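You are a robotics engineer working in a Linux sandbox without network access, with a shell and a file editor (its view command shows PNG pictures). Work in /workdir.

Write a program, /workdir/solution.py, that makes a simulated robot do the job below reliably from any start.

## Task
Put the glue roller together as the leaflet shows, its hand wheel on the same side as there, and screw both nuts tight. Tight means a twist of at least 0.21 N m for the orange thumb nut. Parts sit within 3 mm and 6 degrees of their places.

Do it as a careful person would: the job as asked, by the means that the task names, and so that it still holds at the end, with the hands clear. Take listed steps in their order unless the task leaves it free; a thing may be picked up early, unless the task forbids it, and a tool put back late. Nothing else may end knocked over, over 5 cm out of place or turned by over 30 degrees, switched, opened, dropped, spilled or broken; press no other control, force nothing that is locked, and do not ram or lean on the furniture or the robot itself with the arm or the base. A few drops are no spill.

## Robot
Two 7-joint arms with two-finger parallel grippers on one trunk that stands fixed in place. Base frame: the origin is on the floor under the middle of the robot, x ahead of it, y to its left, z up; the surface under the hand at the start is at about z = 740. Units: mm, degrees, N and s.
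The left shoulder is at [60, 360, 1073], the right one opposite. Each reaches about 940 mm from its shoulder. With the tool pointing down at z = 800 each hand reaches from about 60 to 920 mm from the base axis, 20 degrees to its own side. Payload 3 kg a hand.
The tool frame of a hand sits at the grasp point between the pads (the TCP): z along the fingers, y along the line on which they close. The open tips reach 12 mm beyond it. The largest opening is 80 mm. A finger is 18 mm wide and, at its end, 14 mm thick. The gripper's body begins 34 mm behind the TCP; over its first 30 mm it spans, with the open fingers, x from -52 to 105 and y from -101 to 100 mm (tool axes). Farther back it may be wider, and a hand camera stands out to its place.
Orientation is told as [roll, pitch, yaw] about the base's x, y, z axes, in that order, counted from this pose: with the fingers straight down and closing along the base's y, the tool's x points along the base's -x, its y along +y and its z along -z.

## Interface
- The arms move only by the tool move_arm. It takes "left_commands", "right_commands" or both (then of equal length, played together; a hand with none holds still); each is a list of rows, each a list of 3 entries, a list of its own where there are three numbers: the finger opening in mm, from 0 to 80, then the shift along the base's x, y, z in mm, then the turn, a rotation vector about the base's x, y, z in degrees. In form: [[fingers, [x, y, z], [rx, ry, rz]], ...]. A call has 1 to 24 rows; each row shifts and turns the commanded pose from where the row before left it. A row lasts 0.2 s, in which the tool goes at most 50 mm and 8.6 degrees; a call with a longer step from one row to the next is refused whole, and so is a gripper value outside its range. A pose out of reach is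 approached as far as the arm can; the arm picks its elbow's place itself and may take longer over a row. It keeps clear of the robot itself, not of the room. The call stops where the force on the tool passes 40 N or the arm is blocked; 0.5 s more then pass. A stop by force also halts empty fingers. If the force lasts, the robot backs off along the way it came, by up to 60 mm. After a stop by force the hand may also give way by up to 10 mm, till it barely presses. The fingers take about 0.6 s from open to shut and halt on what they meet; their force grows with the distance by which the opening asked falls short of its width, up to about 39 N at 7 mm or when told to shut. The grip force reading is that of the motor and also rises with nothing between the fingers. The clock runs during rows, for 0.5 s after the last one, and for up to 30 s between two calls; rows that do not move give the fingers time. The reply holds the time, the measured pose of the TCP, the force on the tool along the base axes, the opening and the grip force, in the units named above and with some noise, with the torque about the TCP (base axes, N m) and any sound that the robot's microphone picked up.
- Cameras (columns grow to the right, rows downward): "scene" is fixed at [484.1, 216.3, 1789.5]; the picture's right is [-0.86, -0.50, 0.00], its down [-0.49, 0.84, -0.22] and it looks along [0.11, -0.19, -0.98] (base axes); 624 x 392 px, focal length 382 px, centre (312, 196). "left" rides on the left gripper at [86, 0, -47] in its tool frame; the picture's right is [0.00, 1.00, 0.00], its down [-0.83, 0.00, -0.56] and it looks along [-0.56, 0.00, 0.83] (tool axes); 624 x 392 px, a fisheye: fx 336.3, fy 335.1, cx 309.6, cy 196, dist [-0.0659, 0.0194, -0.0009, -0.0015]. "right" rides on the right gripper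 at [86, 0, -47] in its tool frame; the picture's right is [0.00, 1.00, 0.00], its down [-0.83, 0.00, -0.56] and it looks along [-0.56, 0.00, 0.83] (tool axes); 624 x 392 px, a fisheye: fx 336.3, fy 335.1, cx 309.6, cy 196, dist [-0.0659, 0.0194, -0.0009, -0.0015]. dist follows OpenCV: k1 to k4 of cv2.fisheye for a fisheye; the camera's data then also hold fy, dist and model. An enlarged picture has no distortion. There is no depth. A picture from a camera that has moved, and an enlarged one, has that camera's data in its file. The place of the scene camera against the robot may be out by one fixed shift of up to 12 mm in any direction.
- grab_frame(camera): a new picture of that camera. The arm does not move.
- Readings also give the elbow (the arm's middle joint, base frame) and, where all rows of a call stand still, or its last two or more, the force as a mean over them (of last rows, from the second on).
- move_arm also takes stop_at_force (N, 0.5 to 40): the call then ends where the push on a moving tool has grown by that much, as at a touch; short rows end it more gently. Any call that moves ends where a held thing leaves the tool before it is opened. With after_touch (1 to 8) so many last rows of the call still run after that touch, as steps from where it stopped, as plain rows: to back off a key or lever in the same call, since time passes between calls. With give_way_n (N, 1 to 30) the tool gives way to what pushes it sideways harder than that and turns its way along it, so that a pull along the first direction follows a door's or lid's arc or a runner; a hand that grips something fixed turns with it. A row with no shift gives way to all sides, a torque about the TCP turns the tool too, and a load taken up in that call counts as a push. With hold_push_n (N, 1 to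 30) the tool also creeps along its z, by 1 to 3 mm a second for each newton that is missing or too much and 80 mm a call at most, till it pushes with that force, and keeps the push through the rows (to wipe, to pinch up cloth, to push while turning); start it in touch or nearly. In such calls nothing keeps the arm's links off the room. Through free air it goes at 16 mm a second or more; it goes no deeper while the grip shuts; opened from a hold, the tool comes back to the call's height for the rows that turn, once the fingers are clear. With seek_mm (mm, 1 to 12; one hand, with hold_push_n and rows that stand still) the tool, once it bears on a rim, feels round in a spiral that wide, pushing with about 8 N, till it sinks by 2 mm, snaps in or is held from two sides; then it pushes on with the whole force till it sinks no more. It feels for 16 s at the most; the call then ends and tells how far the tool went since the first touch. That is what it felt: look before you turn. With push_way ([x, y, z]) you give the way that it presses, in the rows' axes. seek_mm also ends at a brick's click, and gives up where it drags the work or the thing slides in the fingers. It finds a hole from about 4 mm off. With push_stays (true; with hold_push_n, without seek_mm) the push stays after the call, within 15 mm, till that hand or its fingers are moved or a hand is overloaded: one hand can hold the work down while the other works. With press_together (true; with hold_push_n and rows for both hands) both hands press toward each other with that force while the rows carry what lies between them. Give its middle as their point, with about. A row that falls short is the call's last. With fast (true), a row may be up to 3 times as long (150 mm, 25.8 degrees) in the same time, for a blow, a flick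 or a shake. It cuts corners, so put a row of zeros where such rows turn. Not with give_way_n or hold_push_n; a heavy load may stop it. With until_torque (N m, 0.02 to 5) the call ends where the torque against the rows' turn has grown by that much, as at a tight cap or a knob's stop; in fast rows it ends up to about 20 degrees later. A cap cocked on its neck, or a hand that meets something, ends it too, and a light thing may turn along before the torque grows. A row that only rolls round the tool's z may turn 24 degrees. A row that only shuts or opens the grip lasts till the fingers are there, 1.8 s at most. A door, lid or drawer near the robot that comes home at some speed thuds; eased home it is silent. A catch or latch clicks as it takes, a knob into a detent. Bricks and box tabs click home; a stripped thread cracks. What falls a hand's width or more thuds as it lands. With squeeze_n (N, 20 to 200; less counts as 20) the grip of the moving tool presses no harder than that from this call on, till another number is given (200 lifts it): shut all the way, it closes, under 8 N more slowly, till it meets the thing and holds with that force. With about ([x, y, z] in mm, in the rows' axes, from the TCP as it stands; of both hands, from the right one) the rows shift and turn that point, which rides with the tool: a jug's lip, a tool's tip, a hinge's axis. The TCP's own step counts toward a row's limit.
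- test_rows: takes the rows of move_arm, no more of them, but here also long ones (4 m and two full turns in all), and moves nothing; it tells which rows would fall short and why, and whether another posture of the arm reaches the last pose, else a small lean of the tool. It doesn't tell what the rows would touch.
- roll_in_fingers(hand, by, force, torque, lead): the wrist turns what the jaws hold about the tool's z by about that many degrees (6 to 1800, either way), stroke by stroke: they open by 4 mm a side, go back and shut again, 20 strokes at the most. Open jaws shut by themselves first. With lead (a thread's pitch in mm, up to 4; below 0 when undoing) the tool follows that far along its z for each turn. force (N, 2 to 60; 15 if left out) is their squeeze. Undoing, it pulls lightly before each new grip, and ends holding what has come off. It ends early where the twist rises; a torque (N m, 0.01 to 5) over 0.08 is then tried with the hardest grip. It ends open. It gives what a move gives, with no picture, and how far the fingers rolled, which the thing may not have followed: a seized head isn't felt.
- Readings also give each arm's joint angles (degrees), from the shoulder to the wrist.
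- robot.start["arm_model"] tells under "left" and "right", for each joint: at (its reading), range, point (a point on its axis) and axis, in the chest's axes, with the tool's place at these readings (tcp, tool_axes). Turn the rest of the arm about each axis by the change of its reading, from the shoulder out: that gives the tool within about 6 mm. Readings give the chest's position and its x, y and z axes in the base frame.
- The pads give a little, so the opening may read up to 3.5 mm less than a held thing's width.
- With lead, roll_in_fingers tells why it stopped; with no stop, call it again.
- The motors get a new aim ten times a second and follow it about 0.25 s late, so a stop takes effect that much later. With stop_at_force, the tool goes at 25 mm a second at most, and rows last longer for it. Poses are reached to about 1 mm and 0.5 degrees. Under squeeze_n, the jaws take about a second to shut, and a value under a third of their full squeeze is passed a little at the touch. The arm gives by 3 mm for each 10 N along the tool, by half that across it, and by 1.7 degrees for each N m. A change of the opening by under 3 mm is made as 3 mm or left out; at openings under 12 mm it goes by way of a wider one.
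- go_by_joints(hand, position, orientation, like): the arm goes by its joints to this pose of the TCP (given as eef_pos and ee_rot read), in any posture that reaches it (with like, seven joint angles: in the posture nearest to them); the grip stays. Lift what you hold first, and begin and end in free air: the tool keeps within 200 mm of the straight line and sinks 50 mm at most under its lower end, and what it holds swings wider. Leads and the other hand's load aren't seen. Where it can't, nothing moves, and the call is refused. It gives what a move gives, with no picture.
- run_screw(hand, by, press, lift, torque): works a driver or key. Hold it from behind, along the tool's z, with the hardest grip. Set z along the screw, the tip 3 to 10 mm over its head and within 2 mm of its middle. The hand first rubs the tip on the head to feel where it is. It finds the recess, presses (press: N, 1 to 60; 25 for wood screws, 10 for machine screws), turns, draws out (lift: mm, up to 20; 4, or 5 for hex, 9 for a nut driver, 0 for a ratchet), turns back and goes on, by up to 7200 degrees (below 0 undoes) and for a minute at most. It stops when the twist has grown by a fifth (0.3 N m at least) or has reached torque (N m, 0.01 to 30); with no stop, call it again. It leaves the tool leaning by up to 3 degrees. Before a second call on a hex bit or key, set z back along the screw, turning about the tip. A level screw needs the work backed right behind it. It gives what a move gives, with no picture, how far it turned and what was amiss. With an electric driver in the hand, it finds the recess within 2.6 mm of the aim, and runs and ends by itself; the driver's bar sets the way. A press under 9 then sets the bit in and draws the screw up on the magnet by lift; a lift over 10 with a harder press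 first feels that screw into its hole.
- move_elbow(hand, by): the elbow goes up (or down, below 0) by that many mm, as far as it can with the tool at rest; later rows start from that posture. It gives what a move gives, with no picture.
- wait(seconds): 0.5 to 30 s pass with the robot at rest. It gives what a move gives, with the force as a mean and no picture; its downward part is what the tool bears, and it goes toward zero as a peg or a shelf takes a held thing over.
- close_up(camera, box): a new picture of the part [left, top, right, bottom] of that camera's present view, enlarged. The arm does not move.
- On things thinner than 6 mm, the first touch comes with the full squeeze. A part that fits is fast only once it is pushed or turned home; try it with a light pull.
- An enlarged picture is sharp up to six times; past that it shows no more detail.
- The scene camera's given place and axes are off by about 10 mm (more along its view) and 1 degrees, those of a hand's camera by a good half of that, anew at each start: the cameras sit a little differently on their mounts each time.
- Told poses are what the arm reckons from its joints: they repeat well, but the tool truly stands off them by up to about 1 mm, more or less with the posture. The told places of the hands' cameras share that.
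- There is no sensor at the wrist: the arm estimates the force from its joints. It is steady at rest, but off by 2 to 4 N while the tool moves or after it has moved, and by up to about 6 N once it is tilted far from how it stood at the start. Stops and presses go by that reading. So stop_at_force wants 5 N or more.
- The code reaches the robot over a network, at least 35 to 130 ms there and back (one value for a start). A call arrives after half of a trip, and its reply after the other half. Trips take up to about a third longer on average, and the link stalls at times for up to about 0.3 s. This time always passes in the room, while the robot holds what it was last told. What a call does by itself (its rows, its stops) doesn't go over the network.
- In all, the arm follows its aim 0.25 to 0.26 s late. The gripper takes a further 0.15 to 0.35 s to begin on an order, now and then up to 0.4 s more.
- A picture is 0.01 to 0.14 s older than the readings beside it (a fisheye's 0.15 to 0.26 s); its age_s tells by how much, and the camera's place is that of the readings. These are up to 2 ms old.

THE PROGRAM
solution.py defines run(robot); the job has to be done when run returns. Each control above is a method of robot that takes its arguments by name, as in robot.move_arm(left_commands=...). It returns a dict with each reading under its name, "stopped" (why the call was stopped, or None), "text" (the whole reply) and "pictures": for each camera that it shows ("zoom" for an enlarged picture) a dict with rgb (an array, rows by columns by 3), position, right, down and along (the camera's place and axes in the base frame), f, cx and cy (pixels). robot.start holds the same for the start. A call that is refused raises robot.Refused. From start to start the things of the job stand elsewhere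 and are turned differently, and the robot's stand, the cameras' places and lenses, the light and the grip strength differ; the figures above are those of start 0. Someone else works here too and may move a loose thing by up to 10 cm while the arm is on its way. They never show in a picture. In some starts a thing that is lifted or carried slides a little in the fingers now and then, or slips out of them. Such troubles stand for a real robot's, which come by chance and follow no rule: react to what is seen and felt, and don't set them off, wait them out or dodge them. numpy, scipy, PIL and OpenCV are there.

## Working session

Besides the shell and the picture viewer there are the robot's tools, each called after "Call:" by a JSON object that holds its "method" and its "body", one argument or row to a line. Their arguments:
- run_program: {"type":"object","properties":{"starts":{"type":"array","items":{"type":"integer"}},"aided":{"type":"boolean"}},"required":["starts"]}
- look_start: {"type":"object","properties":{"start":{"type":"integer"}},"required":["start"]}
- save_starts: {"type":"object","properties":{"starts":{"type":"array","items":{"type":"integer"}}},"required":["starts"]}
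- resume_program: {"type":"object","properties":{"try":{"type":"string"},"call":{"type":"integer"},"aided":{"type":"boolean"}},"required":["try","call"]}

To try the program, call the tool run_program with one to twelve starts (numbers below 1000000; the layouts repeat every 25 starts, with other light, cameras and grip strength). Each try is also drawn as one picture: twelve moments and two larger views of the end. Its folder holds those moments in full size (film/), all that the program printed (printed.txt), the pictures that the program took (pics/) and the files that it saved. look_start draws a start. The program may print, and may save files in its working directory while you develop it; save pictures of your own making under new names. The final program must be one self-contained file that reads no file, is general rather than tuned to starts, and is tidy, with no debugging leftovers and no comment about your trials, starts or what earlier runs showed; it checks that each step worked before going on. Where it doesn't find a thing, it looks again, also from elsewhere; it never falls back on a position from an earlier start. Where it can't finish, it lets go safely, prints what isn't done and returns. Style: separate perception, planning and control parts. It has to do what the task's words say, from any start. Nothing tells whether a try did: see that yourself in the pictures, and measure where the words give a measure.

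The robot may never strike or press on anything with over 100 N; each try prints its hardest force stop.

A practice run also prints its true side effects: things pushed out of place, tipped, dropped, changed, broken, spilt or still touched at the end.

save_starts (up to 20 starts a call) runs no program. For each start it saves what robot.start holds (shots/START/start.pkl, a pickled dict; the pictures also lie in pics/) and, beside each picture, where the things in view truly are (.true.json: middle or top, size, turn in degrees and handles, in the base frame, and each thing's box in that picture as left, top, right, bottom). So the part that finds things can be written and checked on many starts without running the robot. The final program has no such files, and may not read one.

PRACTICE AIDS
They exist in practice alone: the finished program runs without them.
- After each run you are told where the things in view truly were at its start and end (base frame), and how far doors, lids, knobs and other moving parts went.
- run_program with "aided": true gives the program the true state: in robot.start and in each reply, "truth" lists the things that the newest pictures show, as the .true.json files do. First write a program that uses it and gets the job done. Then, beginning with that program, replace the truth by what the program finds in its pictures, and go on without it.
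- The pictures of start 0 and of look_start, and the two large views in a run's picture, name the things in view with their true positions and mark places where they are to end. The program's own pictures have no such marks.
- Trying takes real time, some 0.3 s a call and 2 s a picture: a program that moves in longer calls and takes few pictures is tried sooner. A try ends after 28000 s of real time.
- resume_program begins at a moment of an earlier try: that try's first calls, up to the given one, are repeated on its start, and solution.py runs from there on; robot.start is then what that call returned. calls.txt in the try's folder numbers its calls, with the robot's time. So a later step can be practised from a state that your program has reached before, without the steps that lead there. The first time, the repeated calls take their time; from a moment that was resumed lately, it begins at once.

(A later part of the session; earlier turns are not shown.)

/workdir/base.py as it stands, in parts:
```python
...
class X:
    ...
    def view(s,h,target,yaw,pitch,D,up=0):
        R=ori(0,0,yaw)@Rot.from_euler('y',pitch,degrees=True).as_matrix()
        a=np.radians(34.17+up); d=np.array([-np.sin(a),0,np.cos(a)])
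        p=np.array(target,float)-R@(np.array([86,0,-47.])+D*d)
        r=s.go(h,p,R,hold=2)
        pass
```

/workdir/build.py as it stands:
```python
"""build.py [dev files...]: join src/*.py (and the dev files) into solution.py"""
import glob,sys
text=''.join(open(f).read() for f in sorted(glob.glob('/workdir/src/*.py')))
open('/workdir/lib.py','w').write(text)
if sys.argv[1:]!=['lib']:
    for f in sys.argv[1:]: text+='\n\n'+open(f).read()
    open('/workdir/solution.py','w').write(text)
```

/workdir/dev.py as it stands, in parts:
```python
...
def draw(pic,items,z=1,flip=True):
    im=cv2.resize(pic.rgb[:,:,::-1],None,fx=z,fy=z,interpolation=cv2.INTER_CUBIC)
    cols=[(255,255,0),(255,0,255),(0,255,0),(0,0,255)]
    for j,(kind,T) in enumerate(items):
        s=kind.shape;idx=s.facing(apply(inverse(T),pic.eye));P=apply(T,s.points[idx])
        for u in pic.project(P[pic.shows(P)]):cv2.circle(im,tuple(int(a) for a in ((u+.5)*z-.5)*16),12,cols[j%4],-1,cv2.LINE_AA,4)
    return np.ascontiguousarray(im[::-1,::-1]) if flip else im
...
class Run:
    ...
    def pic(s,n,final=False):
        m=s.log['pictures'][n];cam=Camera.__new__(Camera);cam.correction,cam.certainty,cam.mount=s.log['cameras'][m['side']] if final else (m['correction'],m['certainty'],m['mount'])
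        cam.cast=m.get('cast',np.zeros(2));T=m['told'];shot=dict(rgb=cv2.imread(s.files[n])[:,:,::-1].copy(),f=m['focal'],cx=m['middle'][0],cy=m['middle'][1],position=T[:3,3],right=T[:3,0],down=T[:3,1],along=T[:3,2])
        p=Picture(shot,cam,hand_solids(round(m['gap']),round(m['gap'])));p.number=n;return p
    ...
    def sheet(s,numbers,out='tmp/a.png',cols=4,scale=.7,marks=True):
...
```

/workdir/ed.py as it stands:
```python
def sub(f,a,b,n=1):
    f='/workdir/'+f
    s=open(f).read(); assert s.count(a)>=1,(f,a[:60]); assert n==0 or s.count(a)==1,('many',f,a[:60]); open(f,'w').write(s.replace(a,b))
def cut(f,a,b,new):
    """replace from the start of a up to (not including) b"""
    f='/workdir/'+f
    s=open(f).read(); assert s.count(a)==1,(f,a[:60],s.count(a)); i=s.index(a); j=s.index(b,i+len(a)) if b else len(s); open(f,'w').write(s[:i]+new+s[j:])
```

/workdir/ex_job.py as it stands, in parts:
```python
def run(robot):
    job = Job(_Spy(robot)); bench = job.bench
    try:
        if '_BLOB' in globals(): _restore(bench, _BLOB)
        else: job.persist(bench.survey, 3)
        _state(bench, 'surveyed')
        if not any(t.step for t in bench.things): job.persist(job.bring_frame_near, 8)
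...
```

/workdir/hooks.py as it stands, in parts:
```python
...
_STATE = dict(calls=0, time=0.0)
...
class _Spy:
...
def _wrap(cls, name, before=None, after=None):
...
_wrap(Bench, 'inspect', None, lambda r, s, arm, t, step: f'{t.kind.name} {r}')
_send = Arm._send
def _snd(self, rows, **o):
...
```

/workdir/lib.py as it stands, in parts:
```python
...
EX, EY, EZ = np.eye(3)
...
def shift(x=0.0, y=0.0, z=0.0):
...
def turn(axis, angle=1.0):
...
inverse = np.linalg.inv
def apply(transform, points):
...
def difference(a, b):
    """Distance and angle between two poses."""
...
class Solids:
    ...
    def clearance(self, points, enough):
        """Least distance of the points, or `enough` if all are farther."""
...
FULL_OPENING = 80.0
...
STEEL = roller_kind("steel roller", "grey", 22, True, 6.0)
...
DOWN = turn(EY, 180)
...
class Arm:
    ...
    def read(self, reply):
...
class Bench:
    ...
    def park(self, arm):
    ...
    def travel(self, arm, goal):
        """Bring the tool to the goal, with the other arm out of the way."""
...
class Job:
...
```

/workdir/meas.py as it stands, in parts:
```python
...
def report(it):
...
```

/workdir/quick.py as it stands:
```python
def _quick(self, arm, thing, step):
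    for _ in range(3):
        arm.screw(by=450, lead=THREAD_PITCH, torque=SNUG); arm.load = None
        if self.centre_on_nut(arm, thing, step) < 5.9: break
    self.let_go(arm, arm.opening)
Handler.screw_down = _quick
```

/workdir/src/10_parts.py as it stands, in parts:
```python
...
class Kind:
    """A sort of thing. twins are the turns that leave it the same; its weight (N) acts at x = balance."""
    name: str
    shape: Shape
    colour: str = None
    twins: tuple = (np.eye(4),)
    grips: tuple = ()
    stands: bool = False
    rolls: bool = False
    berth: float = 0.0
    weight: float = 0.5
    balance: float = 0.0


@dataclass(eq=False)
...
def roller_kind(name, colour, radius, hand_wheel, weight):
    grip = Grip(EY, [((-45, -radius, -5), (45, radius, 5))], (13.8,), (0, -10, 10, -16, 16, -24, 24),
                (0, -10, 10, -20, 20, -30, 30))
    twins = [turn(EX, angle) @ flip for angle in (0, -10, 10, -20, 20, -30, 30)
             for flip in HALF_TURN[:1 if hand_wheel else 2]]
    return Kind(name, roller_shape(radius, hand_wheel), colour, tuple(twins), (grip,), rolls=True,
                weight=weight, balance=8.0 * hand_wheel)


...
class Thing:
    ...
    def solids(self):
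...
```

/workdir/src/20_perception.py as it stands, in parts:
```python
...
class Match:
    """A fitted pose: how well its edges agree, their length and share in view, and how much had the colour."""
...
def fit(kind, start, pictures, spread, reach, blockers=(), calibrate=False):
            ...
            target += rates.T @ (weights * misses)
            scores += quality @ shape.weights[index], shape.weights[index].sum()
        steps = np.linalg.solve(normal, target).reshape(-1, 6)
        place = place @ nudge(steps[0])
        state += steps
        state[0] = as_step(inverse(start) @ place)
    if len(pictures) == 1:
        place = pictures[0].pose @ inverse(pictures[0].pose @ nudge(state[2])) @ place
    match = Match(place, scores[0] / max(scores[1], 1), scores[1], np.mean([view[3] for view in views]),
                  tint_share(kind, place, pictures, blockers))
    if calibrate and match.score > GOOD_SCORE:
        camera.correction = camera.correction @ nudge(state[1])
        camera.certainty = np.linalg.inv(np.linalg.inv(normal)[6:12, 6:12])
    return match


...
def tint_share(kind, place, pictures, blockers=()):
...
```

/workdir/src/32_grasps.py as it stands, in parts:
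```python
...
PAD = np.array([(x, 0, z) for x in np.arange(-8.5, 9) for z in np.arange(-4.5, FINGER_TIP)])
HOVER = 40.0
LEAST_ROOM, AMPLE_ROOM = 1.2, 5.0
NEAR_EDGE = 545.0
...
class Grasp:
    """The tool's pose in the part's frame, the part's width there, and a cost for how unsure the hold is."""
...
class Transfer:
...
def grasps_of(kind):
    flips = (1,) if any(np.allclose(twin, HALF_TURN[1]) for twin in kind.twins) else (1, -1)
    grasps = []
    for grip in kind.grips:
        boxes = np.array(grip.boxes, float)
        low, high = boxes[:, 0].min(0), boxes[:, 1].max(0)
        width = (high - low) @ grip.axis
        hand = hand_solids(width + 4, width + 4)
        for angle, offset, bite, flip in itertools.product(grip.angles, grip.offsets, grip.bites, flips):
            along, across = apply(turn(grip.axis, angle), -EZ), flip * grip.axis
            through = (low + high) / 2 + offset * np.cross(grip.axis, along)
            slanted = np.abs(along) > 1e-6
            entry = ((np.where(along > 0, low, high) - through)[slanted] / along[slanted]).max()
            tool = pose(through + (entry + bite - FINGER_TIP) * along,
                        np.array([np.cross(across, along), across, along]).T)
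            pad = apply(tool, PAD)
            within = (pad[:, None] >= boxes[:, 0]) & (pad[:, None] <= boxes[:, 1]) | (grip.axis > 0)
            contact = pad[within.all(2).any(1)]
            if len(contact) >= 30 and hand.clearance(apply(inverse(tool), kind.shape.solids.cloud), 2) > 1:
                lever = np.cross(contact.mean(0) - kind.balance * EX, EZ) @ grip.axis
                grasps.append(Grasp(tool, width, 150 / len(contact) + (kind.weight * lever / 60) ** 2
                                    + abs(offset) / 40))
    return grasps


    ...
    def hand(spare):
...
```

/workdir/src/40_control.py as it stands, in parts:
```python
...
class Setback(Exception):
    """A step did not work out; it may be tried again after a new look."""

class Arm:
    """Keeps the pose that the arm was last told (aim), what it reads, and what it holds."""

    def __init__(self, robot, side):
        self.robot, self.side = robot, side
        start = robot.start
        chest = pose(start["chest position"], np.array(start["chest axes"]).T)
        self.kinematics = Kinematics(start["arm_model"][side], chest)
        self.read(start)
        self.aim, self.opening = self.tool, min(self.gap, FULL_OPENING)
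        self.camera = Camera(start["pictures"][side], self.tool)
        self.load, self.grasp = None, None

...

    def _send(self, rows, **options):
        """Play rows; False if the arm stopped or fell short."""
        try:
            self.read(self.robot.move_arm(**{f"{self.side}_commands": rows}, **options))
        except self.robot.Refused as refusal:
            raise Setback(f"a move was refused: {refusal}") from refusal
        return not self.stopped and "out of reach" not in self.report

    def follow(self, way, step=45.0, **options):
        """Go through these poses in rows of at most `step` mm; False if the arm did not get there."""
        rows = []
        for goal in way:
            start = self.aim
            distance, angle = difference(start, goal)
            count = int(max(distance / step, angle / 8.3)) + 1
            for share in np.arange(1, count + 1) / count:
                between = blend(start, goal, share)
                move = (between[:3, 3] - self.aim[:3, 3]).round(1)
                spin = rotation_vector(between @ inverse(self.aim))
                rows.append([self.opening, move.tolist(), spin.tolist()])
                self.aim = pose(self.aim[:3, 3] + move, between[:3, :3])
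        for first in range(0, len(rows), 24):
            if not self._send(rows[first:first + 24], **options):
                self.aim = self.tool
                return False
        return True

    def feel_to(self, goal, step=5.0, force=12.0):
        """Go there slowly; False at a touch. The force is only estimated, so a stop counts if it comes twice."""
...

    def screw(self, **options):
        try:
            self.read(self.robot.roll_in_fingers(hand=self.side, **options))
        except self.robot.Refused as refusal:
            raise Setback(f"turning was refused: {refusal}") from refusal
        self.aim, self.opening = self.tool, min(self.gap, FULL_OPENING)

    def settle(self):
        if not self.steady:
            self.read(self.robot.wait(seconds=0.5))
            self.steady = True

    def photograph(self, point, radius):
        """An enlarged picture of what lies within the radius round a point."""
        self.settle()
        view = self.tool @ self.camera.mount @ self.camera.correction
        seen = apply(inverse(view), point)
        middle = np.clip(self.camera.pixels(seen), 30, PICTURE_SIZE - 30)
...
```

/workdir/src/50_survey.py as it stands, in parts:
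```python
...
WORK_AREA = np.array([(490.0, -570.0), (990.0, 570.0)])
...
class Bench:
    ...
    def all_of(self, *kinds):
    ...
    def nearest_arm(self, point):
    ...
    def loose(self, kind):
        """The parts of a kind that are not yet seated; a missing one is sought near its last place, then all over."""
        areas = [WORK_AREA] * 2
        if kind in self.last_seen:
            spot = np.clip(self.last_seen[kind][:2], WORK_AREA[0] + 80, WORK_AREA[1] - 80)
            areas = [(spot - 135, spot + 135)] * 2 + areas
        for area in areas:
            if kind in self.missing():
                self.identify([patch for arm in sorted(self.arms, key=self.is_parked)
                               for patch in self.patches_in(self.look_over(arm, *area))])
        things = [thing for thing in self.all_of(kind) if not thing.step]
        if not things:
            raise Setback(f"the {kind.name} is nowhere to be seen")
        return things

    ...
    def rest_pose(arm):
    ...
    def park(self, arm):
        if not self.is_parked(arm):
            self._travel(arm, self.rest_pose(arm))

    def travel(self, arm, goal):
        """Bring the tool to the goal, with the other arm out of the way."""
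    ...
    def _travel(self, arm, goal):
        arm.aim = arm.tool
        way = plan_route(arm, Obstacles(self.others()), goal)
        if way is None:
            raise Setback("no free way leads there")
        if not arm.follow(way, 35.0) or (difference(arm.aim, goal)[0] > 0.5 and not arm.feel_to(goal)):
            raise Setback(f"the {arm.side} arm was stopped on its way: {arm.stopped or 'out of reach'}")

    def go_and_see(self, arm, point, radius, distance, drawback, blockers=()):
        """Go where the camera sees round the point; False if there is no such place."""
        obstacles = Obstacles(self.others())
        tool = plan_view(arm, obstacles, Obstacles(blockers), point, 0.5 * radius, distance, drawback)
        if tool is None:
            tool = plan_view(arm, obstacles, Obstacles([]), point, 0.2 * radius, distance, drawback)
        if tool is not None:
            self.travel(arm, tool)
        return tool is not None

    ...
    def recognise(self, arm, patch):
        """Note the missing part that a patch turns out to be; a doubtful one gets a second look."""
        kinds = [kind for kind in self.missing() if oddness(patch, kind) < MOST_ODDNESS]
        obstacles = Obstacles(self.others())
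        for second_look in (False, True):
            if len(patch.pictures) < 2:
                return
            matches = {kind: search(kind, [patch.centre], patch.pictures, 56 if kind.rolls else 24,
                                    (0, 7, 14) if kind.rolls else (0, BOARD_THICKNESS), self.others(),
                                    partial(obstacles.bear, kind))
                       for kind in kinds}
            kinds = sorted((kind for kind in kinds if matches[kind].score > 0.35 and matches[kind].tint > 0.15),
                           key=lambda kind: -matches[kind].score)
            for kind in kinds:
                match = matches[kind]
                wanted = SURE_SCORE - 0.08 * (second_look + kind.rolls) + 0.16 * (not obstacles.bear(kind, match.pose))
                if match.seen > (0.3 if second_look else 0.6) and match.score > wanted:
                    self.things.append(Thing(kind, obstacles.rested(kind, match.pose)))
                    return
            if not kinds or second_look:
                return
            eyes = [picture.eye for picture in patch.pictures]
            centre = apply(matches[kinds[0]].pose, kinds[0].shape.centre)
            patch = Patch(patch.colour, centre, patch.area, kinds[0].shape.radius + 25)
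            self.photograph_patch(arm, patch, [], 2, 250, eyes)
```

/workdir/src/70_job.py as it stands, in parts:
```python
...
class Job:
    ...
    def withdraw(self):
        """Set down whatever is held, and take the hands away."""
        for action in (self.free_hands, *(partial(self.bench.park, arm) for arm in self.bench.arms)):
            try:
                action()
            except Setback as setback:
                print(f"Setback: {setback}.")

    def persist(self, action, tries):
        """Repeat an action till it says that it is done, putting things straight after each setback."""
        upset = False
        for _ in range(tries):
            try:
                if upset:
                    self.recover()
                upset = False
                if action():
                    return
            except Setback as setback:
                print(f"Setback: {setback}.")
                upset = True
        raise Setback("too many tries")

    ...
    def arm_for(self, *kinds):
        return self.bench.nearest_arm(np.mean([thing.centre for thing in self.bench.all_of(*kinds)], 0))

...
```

```bash
cd /workdir && cat > ex_t.py <<'E'
def run(robot):
    job = Job(_Spy(robot)); bench = job.bench; arm = bench.arms[0]; R = arm.robot
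    log = open('walk.txt', 'w')
    def say(n): print(n, arm.tool[:3, 3].round(), arm.joints.round().astype(int), file=log, flush=True)
    def go(x, y, z, yaw): bench.travel(arm, shift(x, y, z) @ turn(EZ, yaw) @ DOWN); say('go')
    say('start')
    rng = np.random.default_rng(1)
    for k in range(14):
        try:
            bench.park(arm); say('park')
            go(rng.uniform(500, 650), rng.uniform(200, 400), rng.uniform(920, 990), rng.uniform(-130, 30))
            go(rng.uniform(600, 700), rng.uniform(-40, 60), 950, rng.uniform(-130, 30))
        except Setback as e: say(str(e))
    bench.park(arm); say('park')
    arm.read(R.move_elbow(hand='left', by=100)); say('elbow'); print(arm.report[:200], file=log)
    try:
        r = R.go_by_joints(hand='left', position=[450, 520, 1050], orientation=[0, 0, 0], like=[-22, -20, 0, 143, 0, 56, -22]); arm.read(r); say('joints'); print(arm.report[:200], file=log)
    except R.Refused as e: print(e, file=log)
    print(' ' * 2600)
E
python3 build.py hooks.py ex_t.py
```

```text
(no output)
```

Call:
{"method": "run_program", "body": {
  "starts": [4]
}}

```text
start 4: the program ran to its end; ended at 198 s after 50 calls; force stops 0; side effects: none; picture: runs/024_start4/film.png
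truly, at the start (base frame, mm): glue roller frame middle [658.0, -23.0, 804.0], turned -178.0 degrees; glue trough middle [566.0, 318.0, 762.0], turned -127.0 degrees; steel glue roller middle [857.0, 354.0, 768.0], turned -50.0 degrees; rubber pressure roller middle [711.0, 290.0, 772.0], turned -89.0 degrees; bronze bottom bearing middle [680.0, -158.0, 757.0], turned -110.0 degrees; tall nylon bearing middle [839.0, -80.0, 761.0], turned -45.0 degrees; blue cap bearing middle [749.0, -306.0, 757.0], turned 69.0 degrees; bridge bar middle [715.0, -254.0, 752.0], turned 110.0 degrees; bronze bottom bearing middle [713.0, -209.0, 757.0], turned -90.0 degrees; tall nylon bearing middle [875.0, -313.0, 761.0], turned -92.0 degrees; blue cap bearing middle [659.0, -270.0, 757.0], turned -3.0 degrees; bridge bar middle [683.0, -349.0, 752.0], turned -82.0 degrees; feed table middle [620.0, -178.0, 760.0], turned -90.0 degrees; orange thumb nut middle [554.0, -354.0, 748.0], turned -172.0 degrees; orange thumb nut middle [551.0, -262.0, 748.0], turned 73.0 degrees; bearing board middle [708.0, -240.0, 744.0], turned -90.0 degrees
truly, at the end (base frame, mm): glue roller frame middle [658.0, -23.0, 804.0], turned -178.0 degrees; glue trough middle [566.0, 318.0, 762.0], turned -127.0 degrees; steel glue roller middle [857.0, 354.0, 768.0], turned -50.0 degrees; rubber pressure roller middle [711.0, 290.0, 772.0], turned -89.0 degrees; bronze bottom bearing middle [680.0, -158.0, 757.0], turned -110.0 degrees; tall nylon bearing middle [839.0, -80.0, 761.0], turned -45.0 degrees; blue cap bearing middle [749.0, -306.0, 757.0], turned 69.0 degrees; bridge bar middle [715.0, -254.0, 752.0], turned 110.0 degrees; bronze bottom bearing middle [713.0, -209.0, 757.0], turned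 -90.0 degrees; tall nylon bearing middle [875.0, -313.0, 761.0], turned -92.0 degrees; blue cap bearing middle [659.0, -270.0, 757.0], turned -3.0 degrees; bridge bar middle [683.0, -349.0, 752.0], turned -82.0 degrees; feed table middle [620.0, -178.0, 760.0], turned -90.0 degrees; orange thumb nut middle [554.0, -354.0, 748.0], turned -172.0 degrees; orange thumb nut middle [551.0, -262.0, 748.0], turned 73.0 degrees
```

```bash
cd /workdir && cat runs/024*/walk.txt | sed 's/  */ /g; s/\[ /[/g; s/\. / /g'
```

```text
start [555 162 1069.] [17 -2 5 122 0 61 22]
park [450 520 1050.] [-2 -22 -19 143 -8 57 -16]
go [577 389 930.] [6 7 -9 133 2 40 17]
go [632 4 951.] [27 29 6 97 -4 54 37]
park [450 519 1049.] [0 -22 -21 143 -9 58 -15]
go [561 310 924.] [14 5 -8 136 1 38 -4]
go [653 -6 950.] [31 33 1 89 -1 58 28]
park [451 520 1049.] [4 -22 -25 143 -10 58 -14]
go [545 291 930.] [24 3 -16 139 1 39 -58]
go [620 -14 950.] [44 29 -12 96 7 55 20]
park [451 519 1050.] [18 -26 -38 143 -18 60 -8]
go [541 298 990.] [28 -5 -20 137 -2 47 33]
go [673 14 950.] [32 34 -3 87 2 58 -57]
park [449 520 1051.] [6 -23 -27 143 -12 58 -13]
go [525 394 955.] [29 -4 -34 142 -4 42 -113]
go [662 37 950.] [50 33 -25 94 16 57 -12]
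park [450 521 1051.] [26 -30 -46 142 -24 61 -4]
go [639 207 956.] [51 20 -39 114 16 51 -53]
go [606 24 950.] [69 30 -42 104 24 55 23]
park [450 520 1050.] [42 -41 -58 141 -37 68 7]
go [589 253 978.] [117 -22 -103 126 -27 52 -18]
go [651 35 949.] [160 -50 -116 94 -48 68 -51]
park [450 520 1051.] [42 -40 -58 141 -36 68 7]
go [624 336 974.] [109 -42 -98 118 -48 64 -65]
the left arm was stopped on its way: out of reach [678 -8 950.] [164 -79 -91 78 -79 91 -55]
park [450 520 1050.] [66 -79 -65 137 -64 98 27]
go [628 372 982.] [107 -78 -82 114 -75 92 -12]
go [627 -39 950.] [163 -75 -94 86 -74 88 42]
park [451 519 1050.] [67 -82 -65 137 -66 100 28]
go [608 368 940.] [104 -83 -84 120 -81 92 -51]
go [663 40 950.] [154 -74 -94 89 -74 86 86]
park [450 520 1050.] [68 -83 -64 137 -66 102 29]
go [523 296 982.] [101 -79 -76 134 -73 92 -6]
go [659 -38 950.] [67 47 -46 81 35 67 -6]
park [451 520 1050.] [114 27 -139 143 20 60 -38]
go [638 365 982.] [125 -20 -122 118 -20 54 -11]
go [624 37 950.] [158 -44 -117 100 -44 64 -40]
park [449 520 1051.] [42 -40 -58 141 -36 68 7]
go [626 212 977.] [126 -40 -103 114 -44 63 -61]
go [637 -8 950.] [164 -55 -112 90 -53 72 41]
park [451 519 1050.] [56 -59 -65 139 -52 81 18]
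go [527 279 920.] [102 -63 -89 136 -69 72 -33]
go [642 -28 950.] [164 -70 -99 84 -69 84 36]
park [449 520 1050.] [65 -77 -65 138 -63 96 27]
elbow [450 519 1050.] [55 -59 -65 139 -52 81 19]
time: 195.4
left_eef_pos: [449.6, 519.1, 1050.1]
left_ee_rot: [0.0, -0.2, 0.2]
left_contact_force: [0.1, -2.2, -2.2]
left_moment: [0.24, -0.05, 0.06]
left_finger_gap: 80.0
left_grip_force: 0.1
left_jo
joints [450 520 1050.] [-22 -20 0 143 0 57 -22]
time: 198.3
left_eef_pos: [450.1, 519.7, 1050.1]
left_ee_rot: [0.0, 0.2, -0.2]
left_contact_force: [0.1, -1.5, -1.6]
left_moment: [0.32, 0.24, 0.02]
left_finger_gap: 80.0
left_grip_force: 0.1
left_joi
```

```bash
cd /workdir && cat > ex_t.py <<'E'
def run(robot):
    job = Job(_Spy(robot)); bench = job.bench; arm = bench.arms[0]; R = arm.robot
    log = open('walk.txt', 'w')
    def say(n):
        q = arm.joints.round().astype(int); out = ''
        if abs(q[2]) > 12:
            t0 = _STATE['time']; before = arm.tool; arm.read(R.move_elbow(hand='left', by=200))
            out = f'-> {arm.joints.round().astype(int)} {_STATE["time"] - t0:.1f}s {np.array(difference(before, arm.tool))} {arm.stopped}'
        print(n, arm.tool[:3, 3].round(), q, out, file=log, flush=True)
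    def go(x, y, z, yaw): bench.travel(arm, shift(x, y, z) @ turn(EZ, yaw) @ DOWN); say('go')
    say('start')
    rng = np.random.default_rng(1)
    for k in range(12):
        try:
            bench.park(arm); say('park')
            go(rng.uniform(500, 650), rng.uniform(200, 400), rng.uniform(920, 990), rng.uniform(-130, 30))
            go(rng.uniform(600, 700), rng.uniform(-40, 60), 950, rng.uniform(-130, 30))
        except Setback as e: say(str(e))
    print(arm.report[-300:], file=log)
    print(' ' * 2600)
E
python3 build.py hooks.py ex_t.py
```

```text
(no output)
```

Call:
{"method": "run_program", "body": {
  "starts": [4]
}}

```text
start 4: the program ran to its end; ended at 173 s after 60 calls; force stops 0; side effects: none; picture: runs/025_start4/film.png
truly, at the start (base frame, mm): glue roller frame middle [658.0, -23.0, 804.0], turned -178.0 degrees; glue trough middle [566.0, 318.0, 762.0], turned -127.0 degrees; steel glue roller middle [857.0, 354.0, 768.0], turned -50.0 degrees; rubber pressure roller middle [711.0, 290.0, 772.0], turned -89.0 degrees; bronze bottom bearing middle [680.0, -158.0, 757.0], turned -110.0 degrees; tall nylon bearing middle [839.0, -80.0, 761.0], turned -45.0 degrees; blue cap bearing middle [749.0, -306.0, 757.0], turned 69.0 degrees; bridge bar middle [715.0, -254.0, 752.0], turned 110.0 degrees; bronze bottom bearing middle [713.0, -209.0, 757.0], turned -90.0 degrees; tall nylon bearing middle [875.0, -313.0, 761.0], turned -92.0 degrees; blue cap bearing middle [659.0, -270.0, 757.0], turned -3.0 degrees; bridge bar middle [683.0, -349.0, 752.0], turned -82.0 degrees; feed table middle [620.0, -178.0, 760.0], turned -90.0 degrees; orange thumb nut middle [554.0, -354.0, 748.0], turned -172.0 degrees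; orange thumb nut middle [551.0, -262.0, 748.0], turned 73.0 degrees; bearing board middle [708.0, -240.0, 744.0], turned -90.0 degrees
truly, at the end (base frame, mm): glue roller frame middle [658.0, -23.0, 804.0], turned -178.0 degrees; glue trough middle [566.0, 318.0, 762.0], turned -127.0 degrees; steel glue roller middle [857.0, 354.0, 768.0], turned -50.0 degrees; rubber pressure roller middle [711.0, 290.0, 772.0], turned -89.0 degrees; bronze bottom bearing middle [680.0, -158.0, 757.0], turned -110.0 degrees; tall nylon bearing middle [839.0, -80.0, 761.0], turned -45.0 degrees; blue cap bearing middle [749.0, -306.0, 757.0], turned 69.0 degrees; bridge bar middle [715.0, -254.0, 752.0], turned 110.0 degrees; bronze bottom bearing middle [713.0, -209.0, 757.0], turned -90.0 degrees; tall nylon bearing middle [875.0, -313.0, 761.0], turned -92.0 degrees; blue cap bearing middle [659.0, -270.0, 757.0], turned -3.0 degrees; bridge bar middle [683.0, -349.0, 752.0], turned -82.0 degrees; feed table middle [620.0, -178.0, 760.0], turned -90.0 degrees; orange thumb nut middle [554.0, -354.0, 748.0], turned -172.0 degrees; orange thumb nut middle [551.0, -262.0, 748.0], turned 73.0 degrees; roller board middle [710.0, 280.0, 761.0], turned -89.0 degrees
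```

```bash
cd /workdir && cat runs/025*/walk.txt | sed 's/  */ /g; s/\[ /[/g; s/\. / /g'
```

```text
start [555 162 1069.] [17 -2 5 122 0 61 22] 
park [450 520 1050.] [-2 -22 -19 144 -8 57 -16] -> [-2 -22 -19 144 -8 57 -16] 0.9s [0.1 0.1] None
go [576 390 930.] [6 7 -9 133 2 40 17] 
go [631 3 950.] [27 29 6 96 -4 55 37] 
park [450 520 1050.] [0 -22 -22 143 -9 58 -16] -> [0 -22 -22 143 -9 58 -16] 0.9s [0 0.2] None
go [562 310 922.] [14 6 -8 136 1 38 -4] 
go [653 -7 950.] [31 33 1 89 -1 58 28] 
park [450 520 1050.] [4 -22 -25 143 -11 58 -14] -> [3 -22 -25 143 -11 58 -14] 0.9s [0.1 0.1] None
go [545 291 930.] [24 3 -16 139 1 38 -58] -> [24 3 -16 139 2 38 -58] 0.8s [0.3 0.2] None
go [621 -14 950.] [44 29 -12 96 7 56 20] 
park [450 519 1050.] [18 -26 -38 143 -18 59 -8] -> [10 -24 -30 143 -13 58 -12] 1.1s [0.4 0.2] None
go [542 298 988.] [19 -4 -12 137 -2 48 32] 
go [672 13 950.] [24 35 7 87 -4 59 -54] 
park [450 520 1049.] [-4 -22 -18 144 -8 57 -16] -> [-4 -22 -18 144 -8 57 -16] 0.9s [0.3 0.2] None
go [524 394 957.] [18 -4 -22 142 -3 42 -114] -> [18 -4 -22 142 -3 42 -114] 0.9s [0.2 0.2] None
go [662 38 950.] [40 31 -14 94 8 56 -8] -> [40 31 -14 94 8 56 -8] 0.9s [0.2 0 ] None
park [450 520 1050.] [15 -25 -36 143 -16 60 -9] -> [8 -23 -28 143 -13 59 -12] 1.1s [0.4 0.1] None
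go [638 208 957.] [27 16 -13 115 5 49 -45] -> [27 16 -13 115 5 49 -45] 0.9s [0.7 0.1] None
go [606 24 950.] [44 24 -14 105 7 52 34] -> [44 24 -14 105 7 52 34] 0.9s [0.9 0.1] None
park [450 520 1050.] [20 -27 -40 143 -20 60 -7] -> [15 -25 -35 143 -17 59 -9] 1.0s [0.7 0.2] None
go [590 252 978.] [36 6 -24 126 3 49 -39] -> [36 6 -24 126 3 49 -39] 0.8s [0.3 0.1] None
go [651 35 950.] [38 29 -10 96 6 55 -81] 
park [450 520 1050.] [11 -24 -32 144 -14 58 -11] -> [-1 -22 -20 144 -9 57 -16] 1.2s [0.5 0.1] None
go [622 337 975.] [16 9 -14 122 3 49 -99] -> [16 9 -14 122 3 49 -99] 0.9s [0.4 0.2] None
go [680 -21 951.] [33 39 -2 79 1 62 -86] 
park [451 519 1049.] [5 -23 -26 144 -12 58 -13] -> [-14 -20 -8 144 -3 57 -20] 1.3s [0.8 0.1] None
go [628 372 982.] [-1 9 0 121 0 50 -56] 
go [627 -39 950.] [28 32 9 91 -6 57 12] 
park [451 519 1050.] [-4 -21 -17 143 -7 57 -17] -> [-4 -21 -17 143 -7 57 -16] 0.9s [0.2 0.1] None
go [607 368 940.] [11 10 -12 127 3 43 -99] 
go [665 41 950.] [42 32 -17 93 10 57 46] -> [42 32 -17 93 10 57 46] 0.9s [0.6 0.3] None
park [451 518 1050.] [21 -27 -41 143 -20 60 -6] -> [-15 -21 -7 144 -3 57 -20] 1.6s [1.5 0.1] None
go [522 297 983.] [5 -7 3 141 0 46 -55] 
go [659 -38 950.] [27 38 9 82 -6 61 15] 
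park [450 521 1050.] [-6 -21 -16 144 -6 57 -17] -> [-6 -21 -16 144 -6 57 -17] 0.9s [0.2 0.1] None
go [638 365 982.] [6 11 -7 118 2 51 -26] 
go [624 37 950.] [19 25 12 103 -7 52 -63] 
0.0
right_grip_force: 0.0
right_joint angles: [-10.2, -20.9, -11.5, 143.6, -4.9, 57.1, -18.3]
right_elbow: [20.1, -369.8, 1396.9]
left joints allow a turn about the tool's z of: [170.0, -210.0]
chest position: [-0.1, 0.0, 1073.0]
chest axes: [[1.0, 0.0, 0.0], [0.0, 1.0, -0.0001], [0.0, 0.0001, 1.0]]
```

```bash
cd /workdir && cat > tmp/e.py <<'E'
from ed import *
C='src/40_control.py'
cut(C,'''    def _send(self, rows, **options):''','''    def follow(''','''    def _call(self, control, **arguments):
        try:
            self.read(getattr(self.robot, control)(**arguments))
        except self.robot.Refused as refusal:
            raise Setback(f"{control} was refused: {refusal}") from refusal

    def _send(self, rows, **options):
        """Play rows; False if the arm stopped or fell short."""
        self._call("move_arm", **{f"{self.side}_commands": rows}, **options)
        return not self.stopped and "out of reach" not in self.report

''')
cut(C,'''    def screw(self, **options):''','''    def settle(''','''    def screw(self, **options):
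        self._call("roll_in_fingers", hand=self.side, **options)
        self.aim, self.opening = self.tool, min(self.gap, FULL_OPENING)

    def raise_elbow(self):
        """The elbow drifts aside from move to move, and the plans count on it being up."""
        if abs(self.joints[2]) > 15:
            self._call("move_elbow", hand=self.side, by=200)

    def unwind(self):
        """In free air: go back to a posture like the first one, if the shoulder has wound itself up."""
        if abs(self.joints[2]) > 40:
            angles = Rotation.from_matrix((self.aim @ DOWN)[:3, :3]).as_euler("xyz", degrees=True)
            self._call("go_by_joints", hand=self.side, position=self.aim[:3, 3].tolist(),
                       orientation=angles.tolist(), like=self.first_joints.tolist())

''')
sub(C,"        self.aim, self.opening = self.tool, min(self.gap, FULL_OPENING)\n        self.camera","        self.aim, self.opening, self.first_joints = self.tool, min(self.gap, FULL_OPENING), self.joints\n        self.camera")
sub(C,'''class Arm:''','''class Hopeless(Exception):
    """The job can't be finished."""


class Arm:''')
S='src/50_survey.py'
sub(S,'''            self._travel(arm, self.rest_pose(arm))
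''','''            self._travel(arm, self.rest_pose(arm))
            arm.unwind()
''')
cut(S,'''        if not arm.follow(way, 35.0) or''','''    def go_and_see''','''        arrived = arm.follow(way, 35.0)
        failure = arm.stopped or "out of reach"
        arm.raise_elbow()
        if not arrived:
            raise Setback(f"the {arm.side} arm was stopped on its way: {failure}")
        if difference(arm.aim, goal)[0] > 0.5 and not arm.feel_to(goal):
            raise Setback(f"the {arm.side} hand met something on its way down")

''')
sub(S,'areas = [WORK_AREA] * 2\n','areas = [WORK_AREA] * 4\n')
sub(S,'raise Setback(f"the {kind.name} is nowhere to be seen")','raise Hopeless(f"the {kind.name} is nowhere to be seen")')
J='src/70_job.py'
sub(J,'raise Setback("too many tries")','raise Hopeless("too many tries")')
sub(J,'''    except Setback as setback:
        print(f"Giving up: {setback}.")''','''    except Exception as reason:
        print(f"Giving up: {reason}.")''')
sub(J,'''        return self.bench.nearest_arm(np.mean([thing.centre for thing in self.bench.all_of(*kinds)], 0))''','''        things = self.bench.all_of(*kinds) or [self.bench.frame]
        return self.bench.nearest_arm(np.mean([thing.centre for thing in things], 0))''')
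sub('hooks.py',"_send = Arm._send","_wrap(Arm, 'unwind', None, lambda r, s: f'{s.joints}')\n_send = Arm._send")
E
./py tmp/e.py; python3 build.py lib; cat > tmp/t.py <<'E'
from dev import *
ims=[];labels=[]
for s in range(4):
    r=Run(f'022_start{s}')
    ev=[e for e in r.events if e.get('kind')=='steel roller' and e['what']=='best']
    print(s,[(e['pictures'][0],round(e['score'],2),round(e['seen'],2)) for e in ev])
    e=min(ev,key=lambda e:e['score']);ims.append(draw(r.pic(e['pictures'][0]),[(STEEL,e['pose'])]));labels.append(f"{s} {e['pictures'][0]} {e['score']:.2f}")
sheet(ims,'tmp/a.png',2,1,labels)
E
./py tmp/t.py
```

```text
0 [(100, np.float64(0.58), np.float64(1.0)), (101, np.float64(0.63), np.float64(0.94)), (102, np.float64(0.69), np.float64(0.72)), (103, np.float64(0.78), np.float64(0.69)), (104, np.float64(0.67), np.float64(1.0))]
1 [(80, np.float64(0.59), np.float64(1.0)), (81, np.float64(0.68), np.float64(1.0)), (82, np.float64(0.64), np.float64(0.76)), (83, np.float64(0.65), np.float64(0.73)), (84, np.float64(0.6), np.float64(0.95))]
2 [(99, np.float64(0.62), np.float64(1.0)), (100, np.float64(0.46), np.float64(0.92)), (100, np.float64(0.46), np.float64(0.92)), (101, np.float64(0.56), np.float64(0.91)), (102, np.float64(0.7), np.float64(0.85)), (103, np.float64(0.53), np.float64(0.94))]
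3 [(102, np.float64(0.52), np.float64(0.97)), (103, np.float64(0.58), np.float64(0.91)), (104, np.float64(0.68), np.float64(0.64)), (105, np.float64(0.66), np.float64(0.64)), (106, np.float64(0.66), np.float64(0.64)), (107, np.float64(0.61), np.float64(1.0))]
```

View /workdir/tmp/a.png

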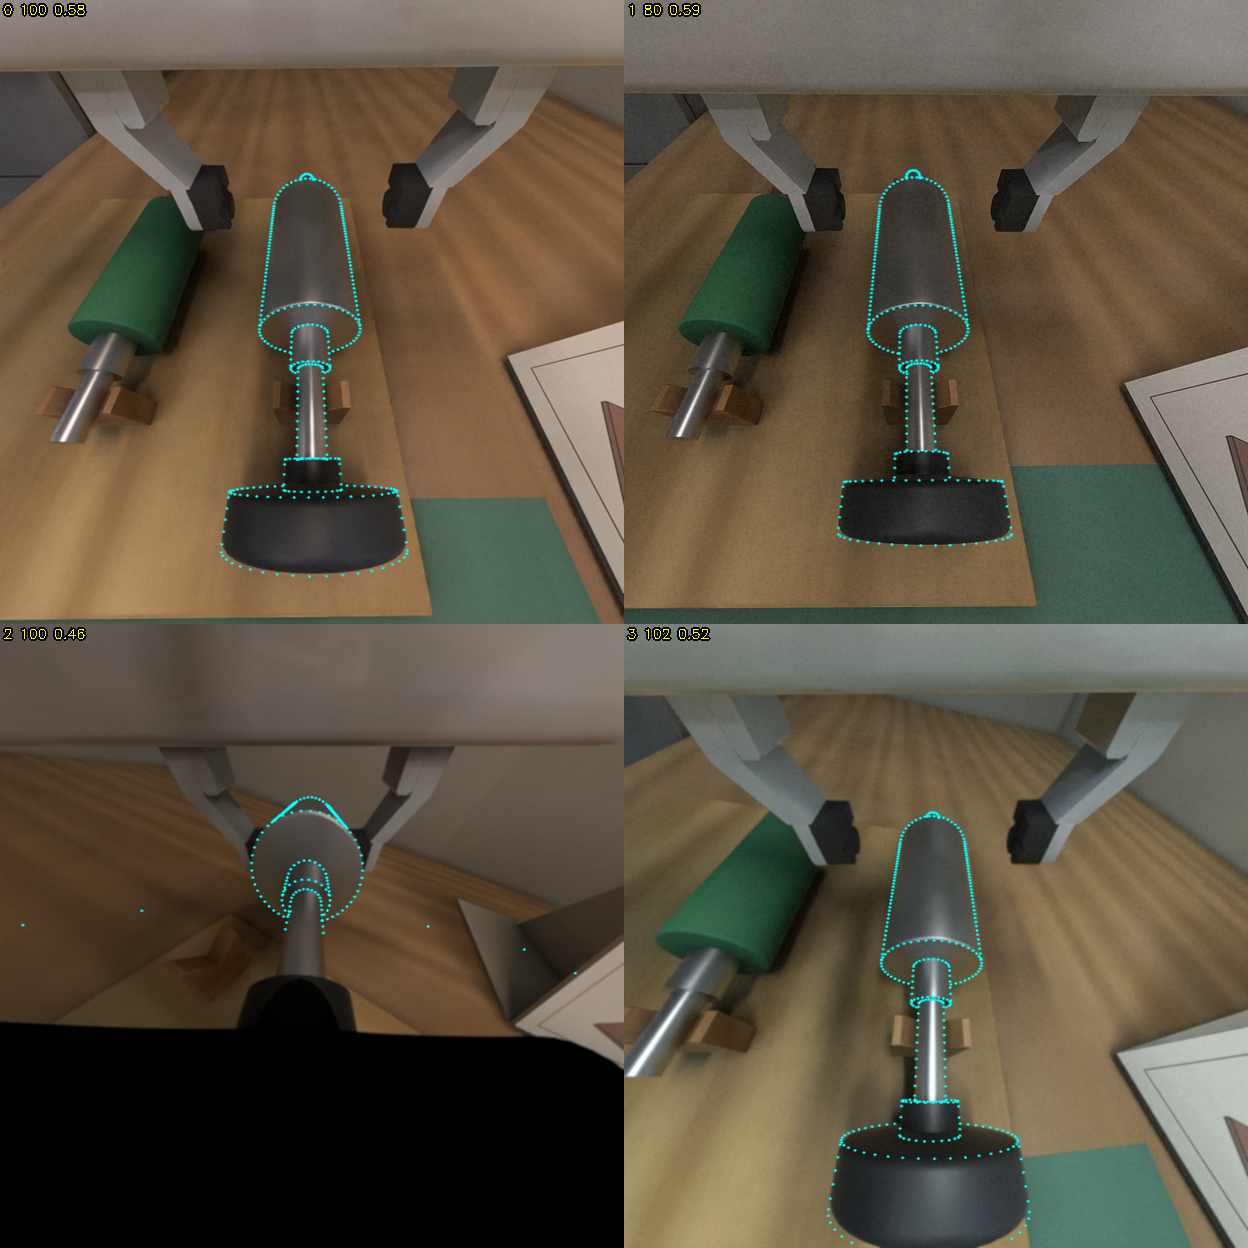

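```bash
cd /workdir && cat > tmp/e.py <<'E'
from ed import *
G='src/32_grasps.py'
cut(G,'''            if len(contact) >= 30 and''','''    return grasps''','''            cloud = apply(inverse(tool), kind.shape.solids.cloud)
            from_camera = np.linalg.norm(cloud - CAMERA_PLACE, axis=1).min()
            if len(contact) >= 30 and hand.clearance(cloud, 2) > 1 and (from_camera > 20 or kind.stands):
                lever = np.cross(contact.mean(0) - kind.balance * EX, EZ) @ grip.axis
                grasps.append(Grasp(tool, width, 150 / len(contact) + (kind.weight * lever / 60) ** 2
                                    + abs(offset) / 40 + (25 / from_camera) ** 2))
''')
sub(G,'HOVER = 40.0\n','CAMERA_PLACE = np.array([86.0, 0.0, -47.0])\nHOVER = 40.0\n')
K='src/10_parts.py'
sub(K,'''    """A sort of thing. twins are the turns that leave it the same; its weight (N) acts at x = balance."""''','''    """A sort of thing. twins are the turns that leave it the same, berth is extra room kept round it,
    its weight (N) acts at x = balance, and faint allows for edges that show poorly."""''')
sub(K,'''    balance: float = 0.0
''','''    balance: float = 0.0
    faint: float = 0.0
''')
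sub(K,'weight=weight, balance=8.0 * hand_wheel)','weight=weight, balance=8.0 * hand_wheel, faint=0.08)')
sub('src/20_perception.py','''    match = Match(place, scores[0] / max(scores[1], 1), scores[1], np.mean([view[3] for view in views]),
                  tint_share(kind, place, pictures, blockers))''','''    match = Match(place, scores[0] / max(scores[1], 1) + kind.faint, scores[1],
                  np.mean([view[3] for view in views]), tint_share(kind, place, pictures, blockers))''')
sub('src/50_survey.py','0.08 * (second_look + kind.rolls)','0.08 * second_look')
E
./py tmp/e.py; python3 build.py hooks.py quick.py ex_job.py
```

```text
(no output)
```

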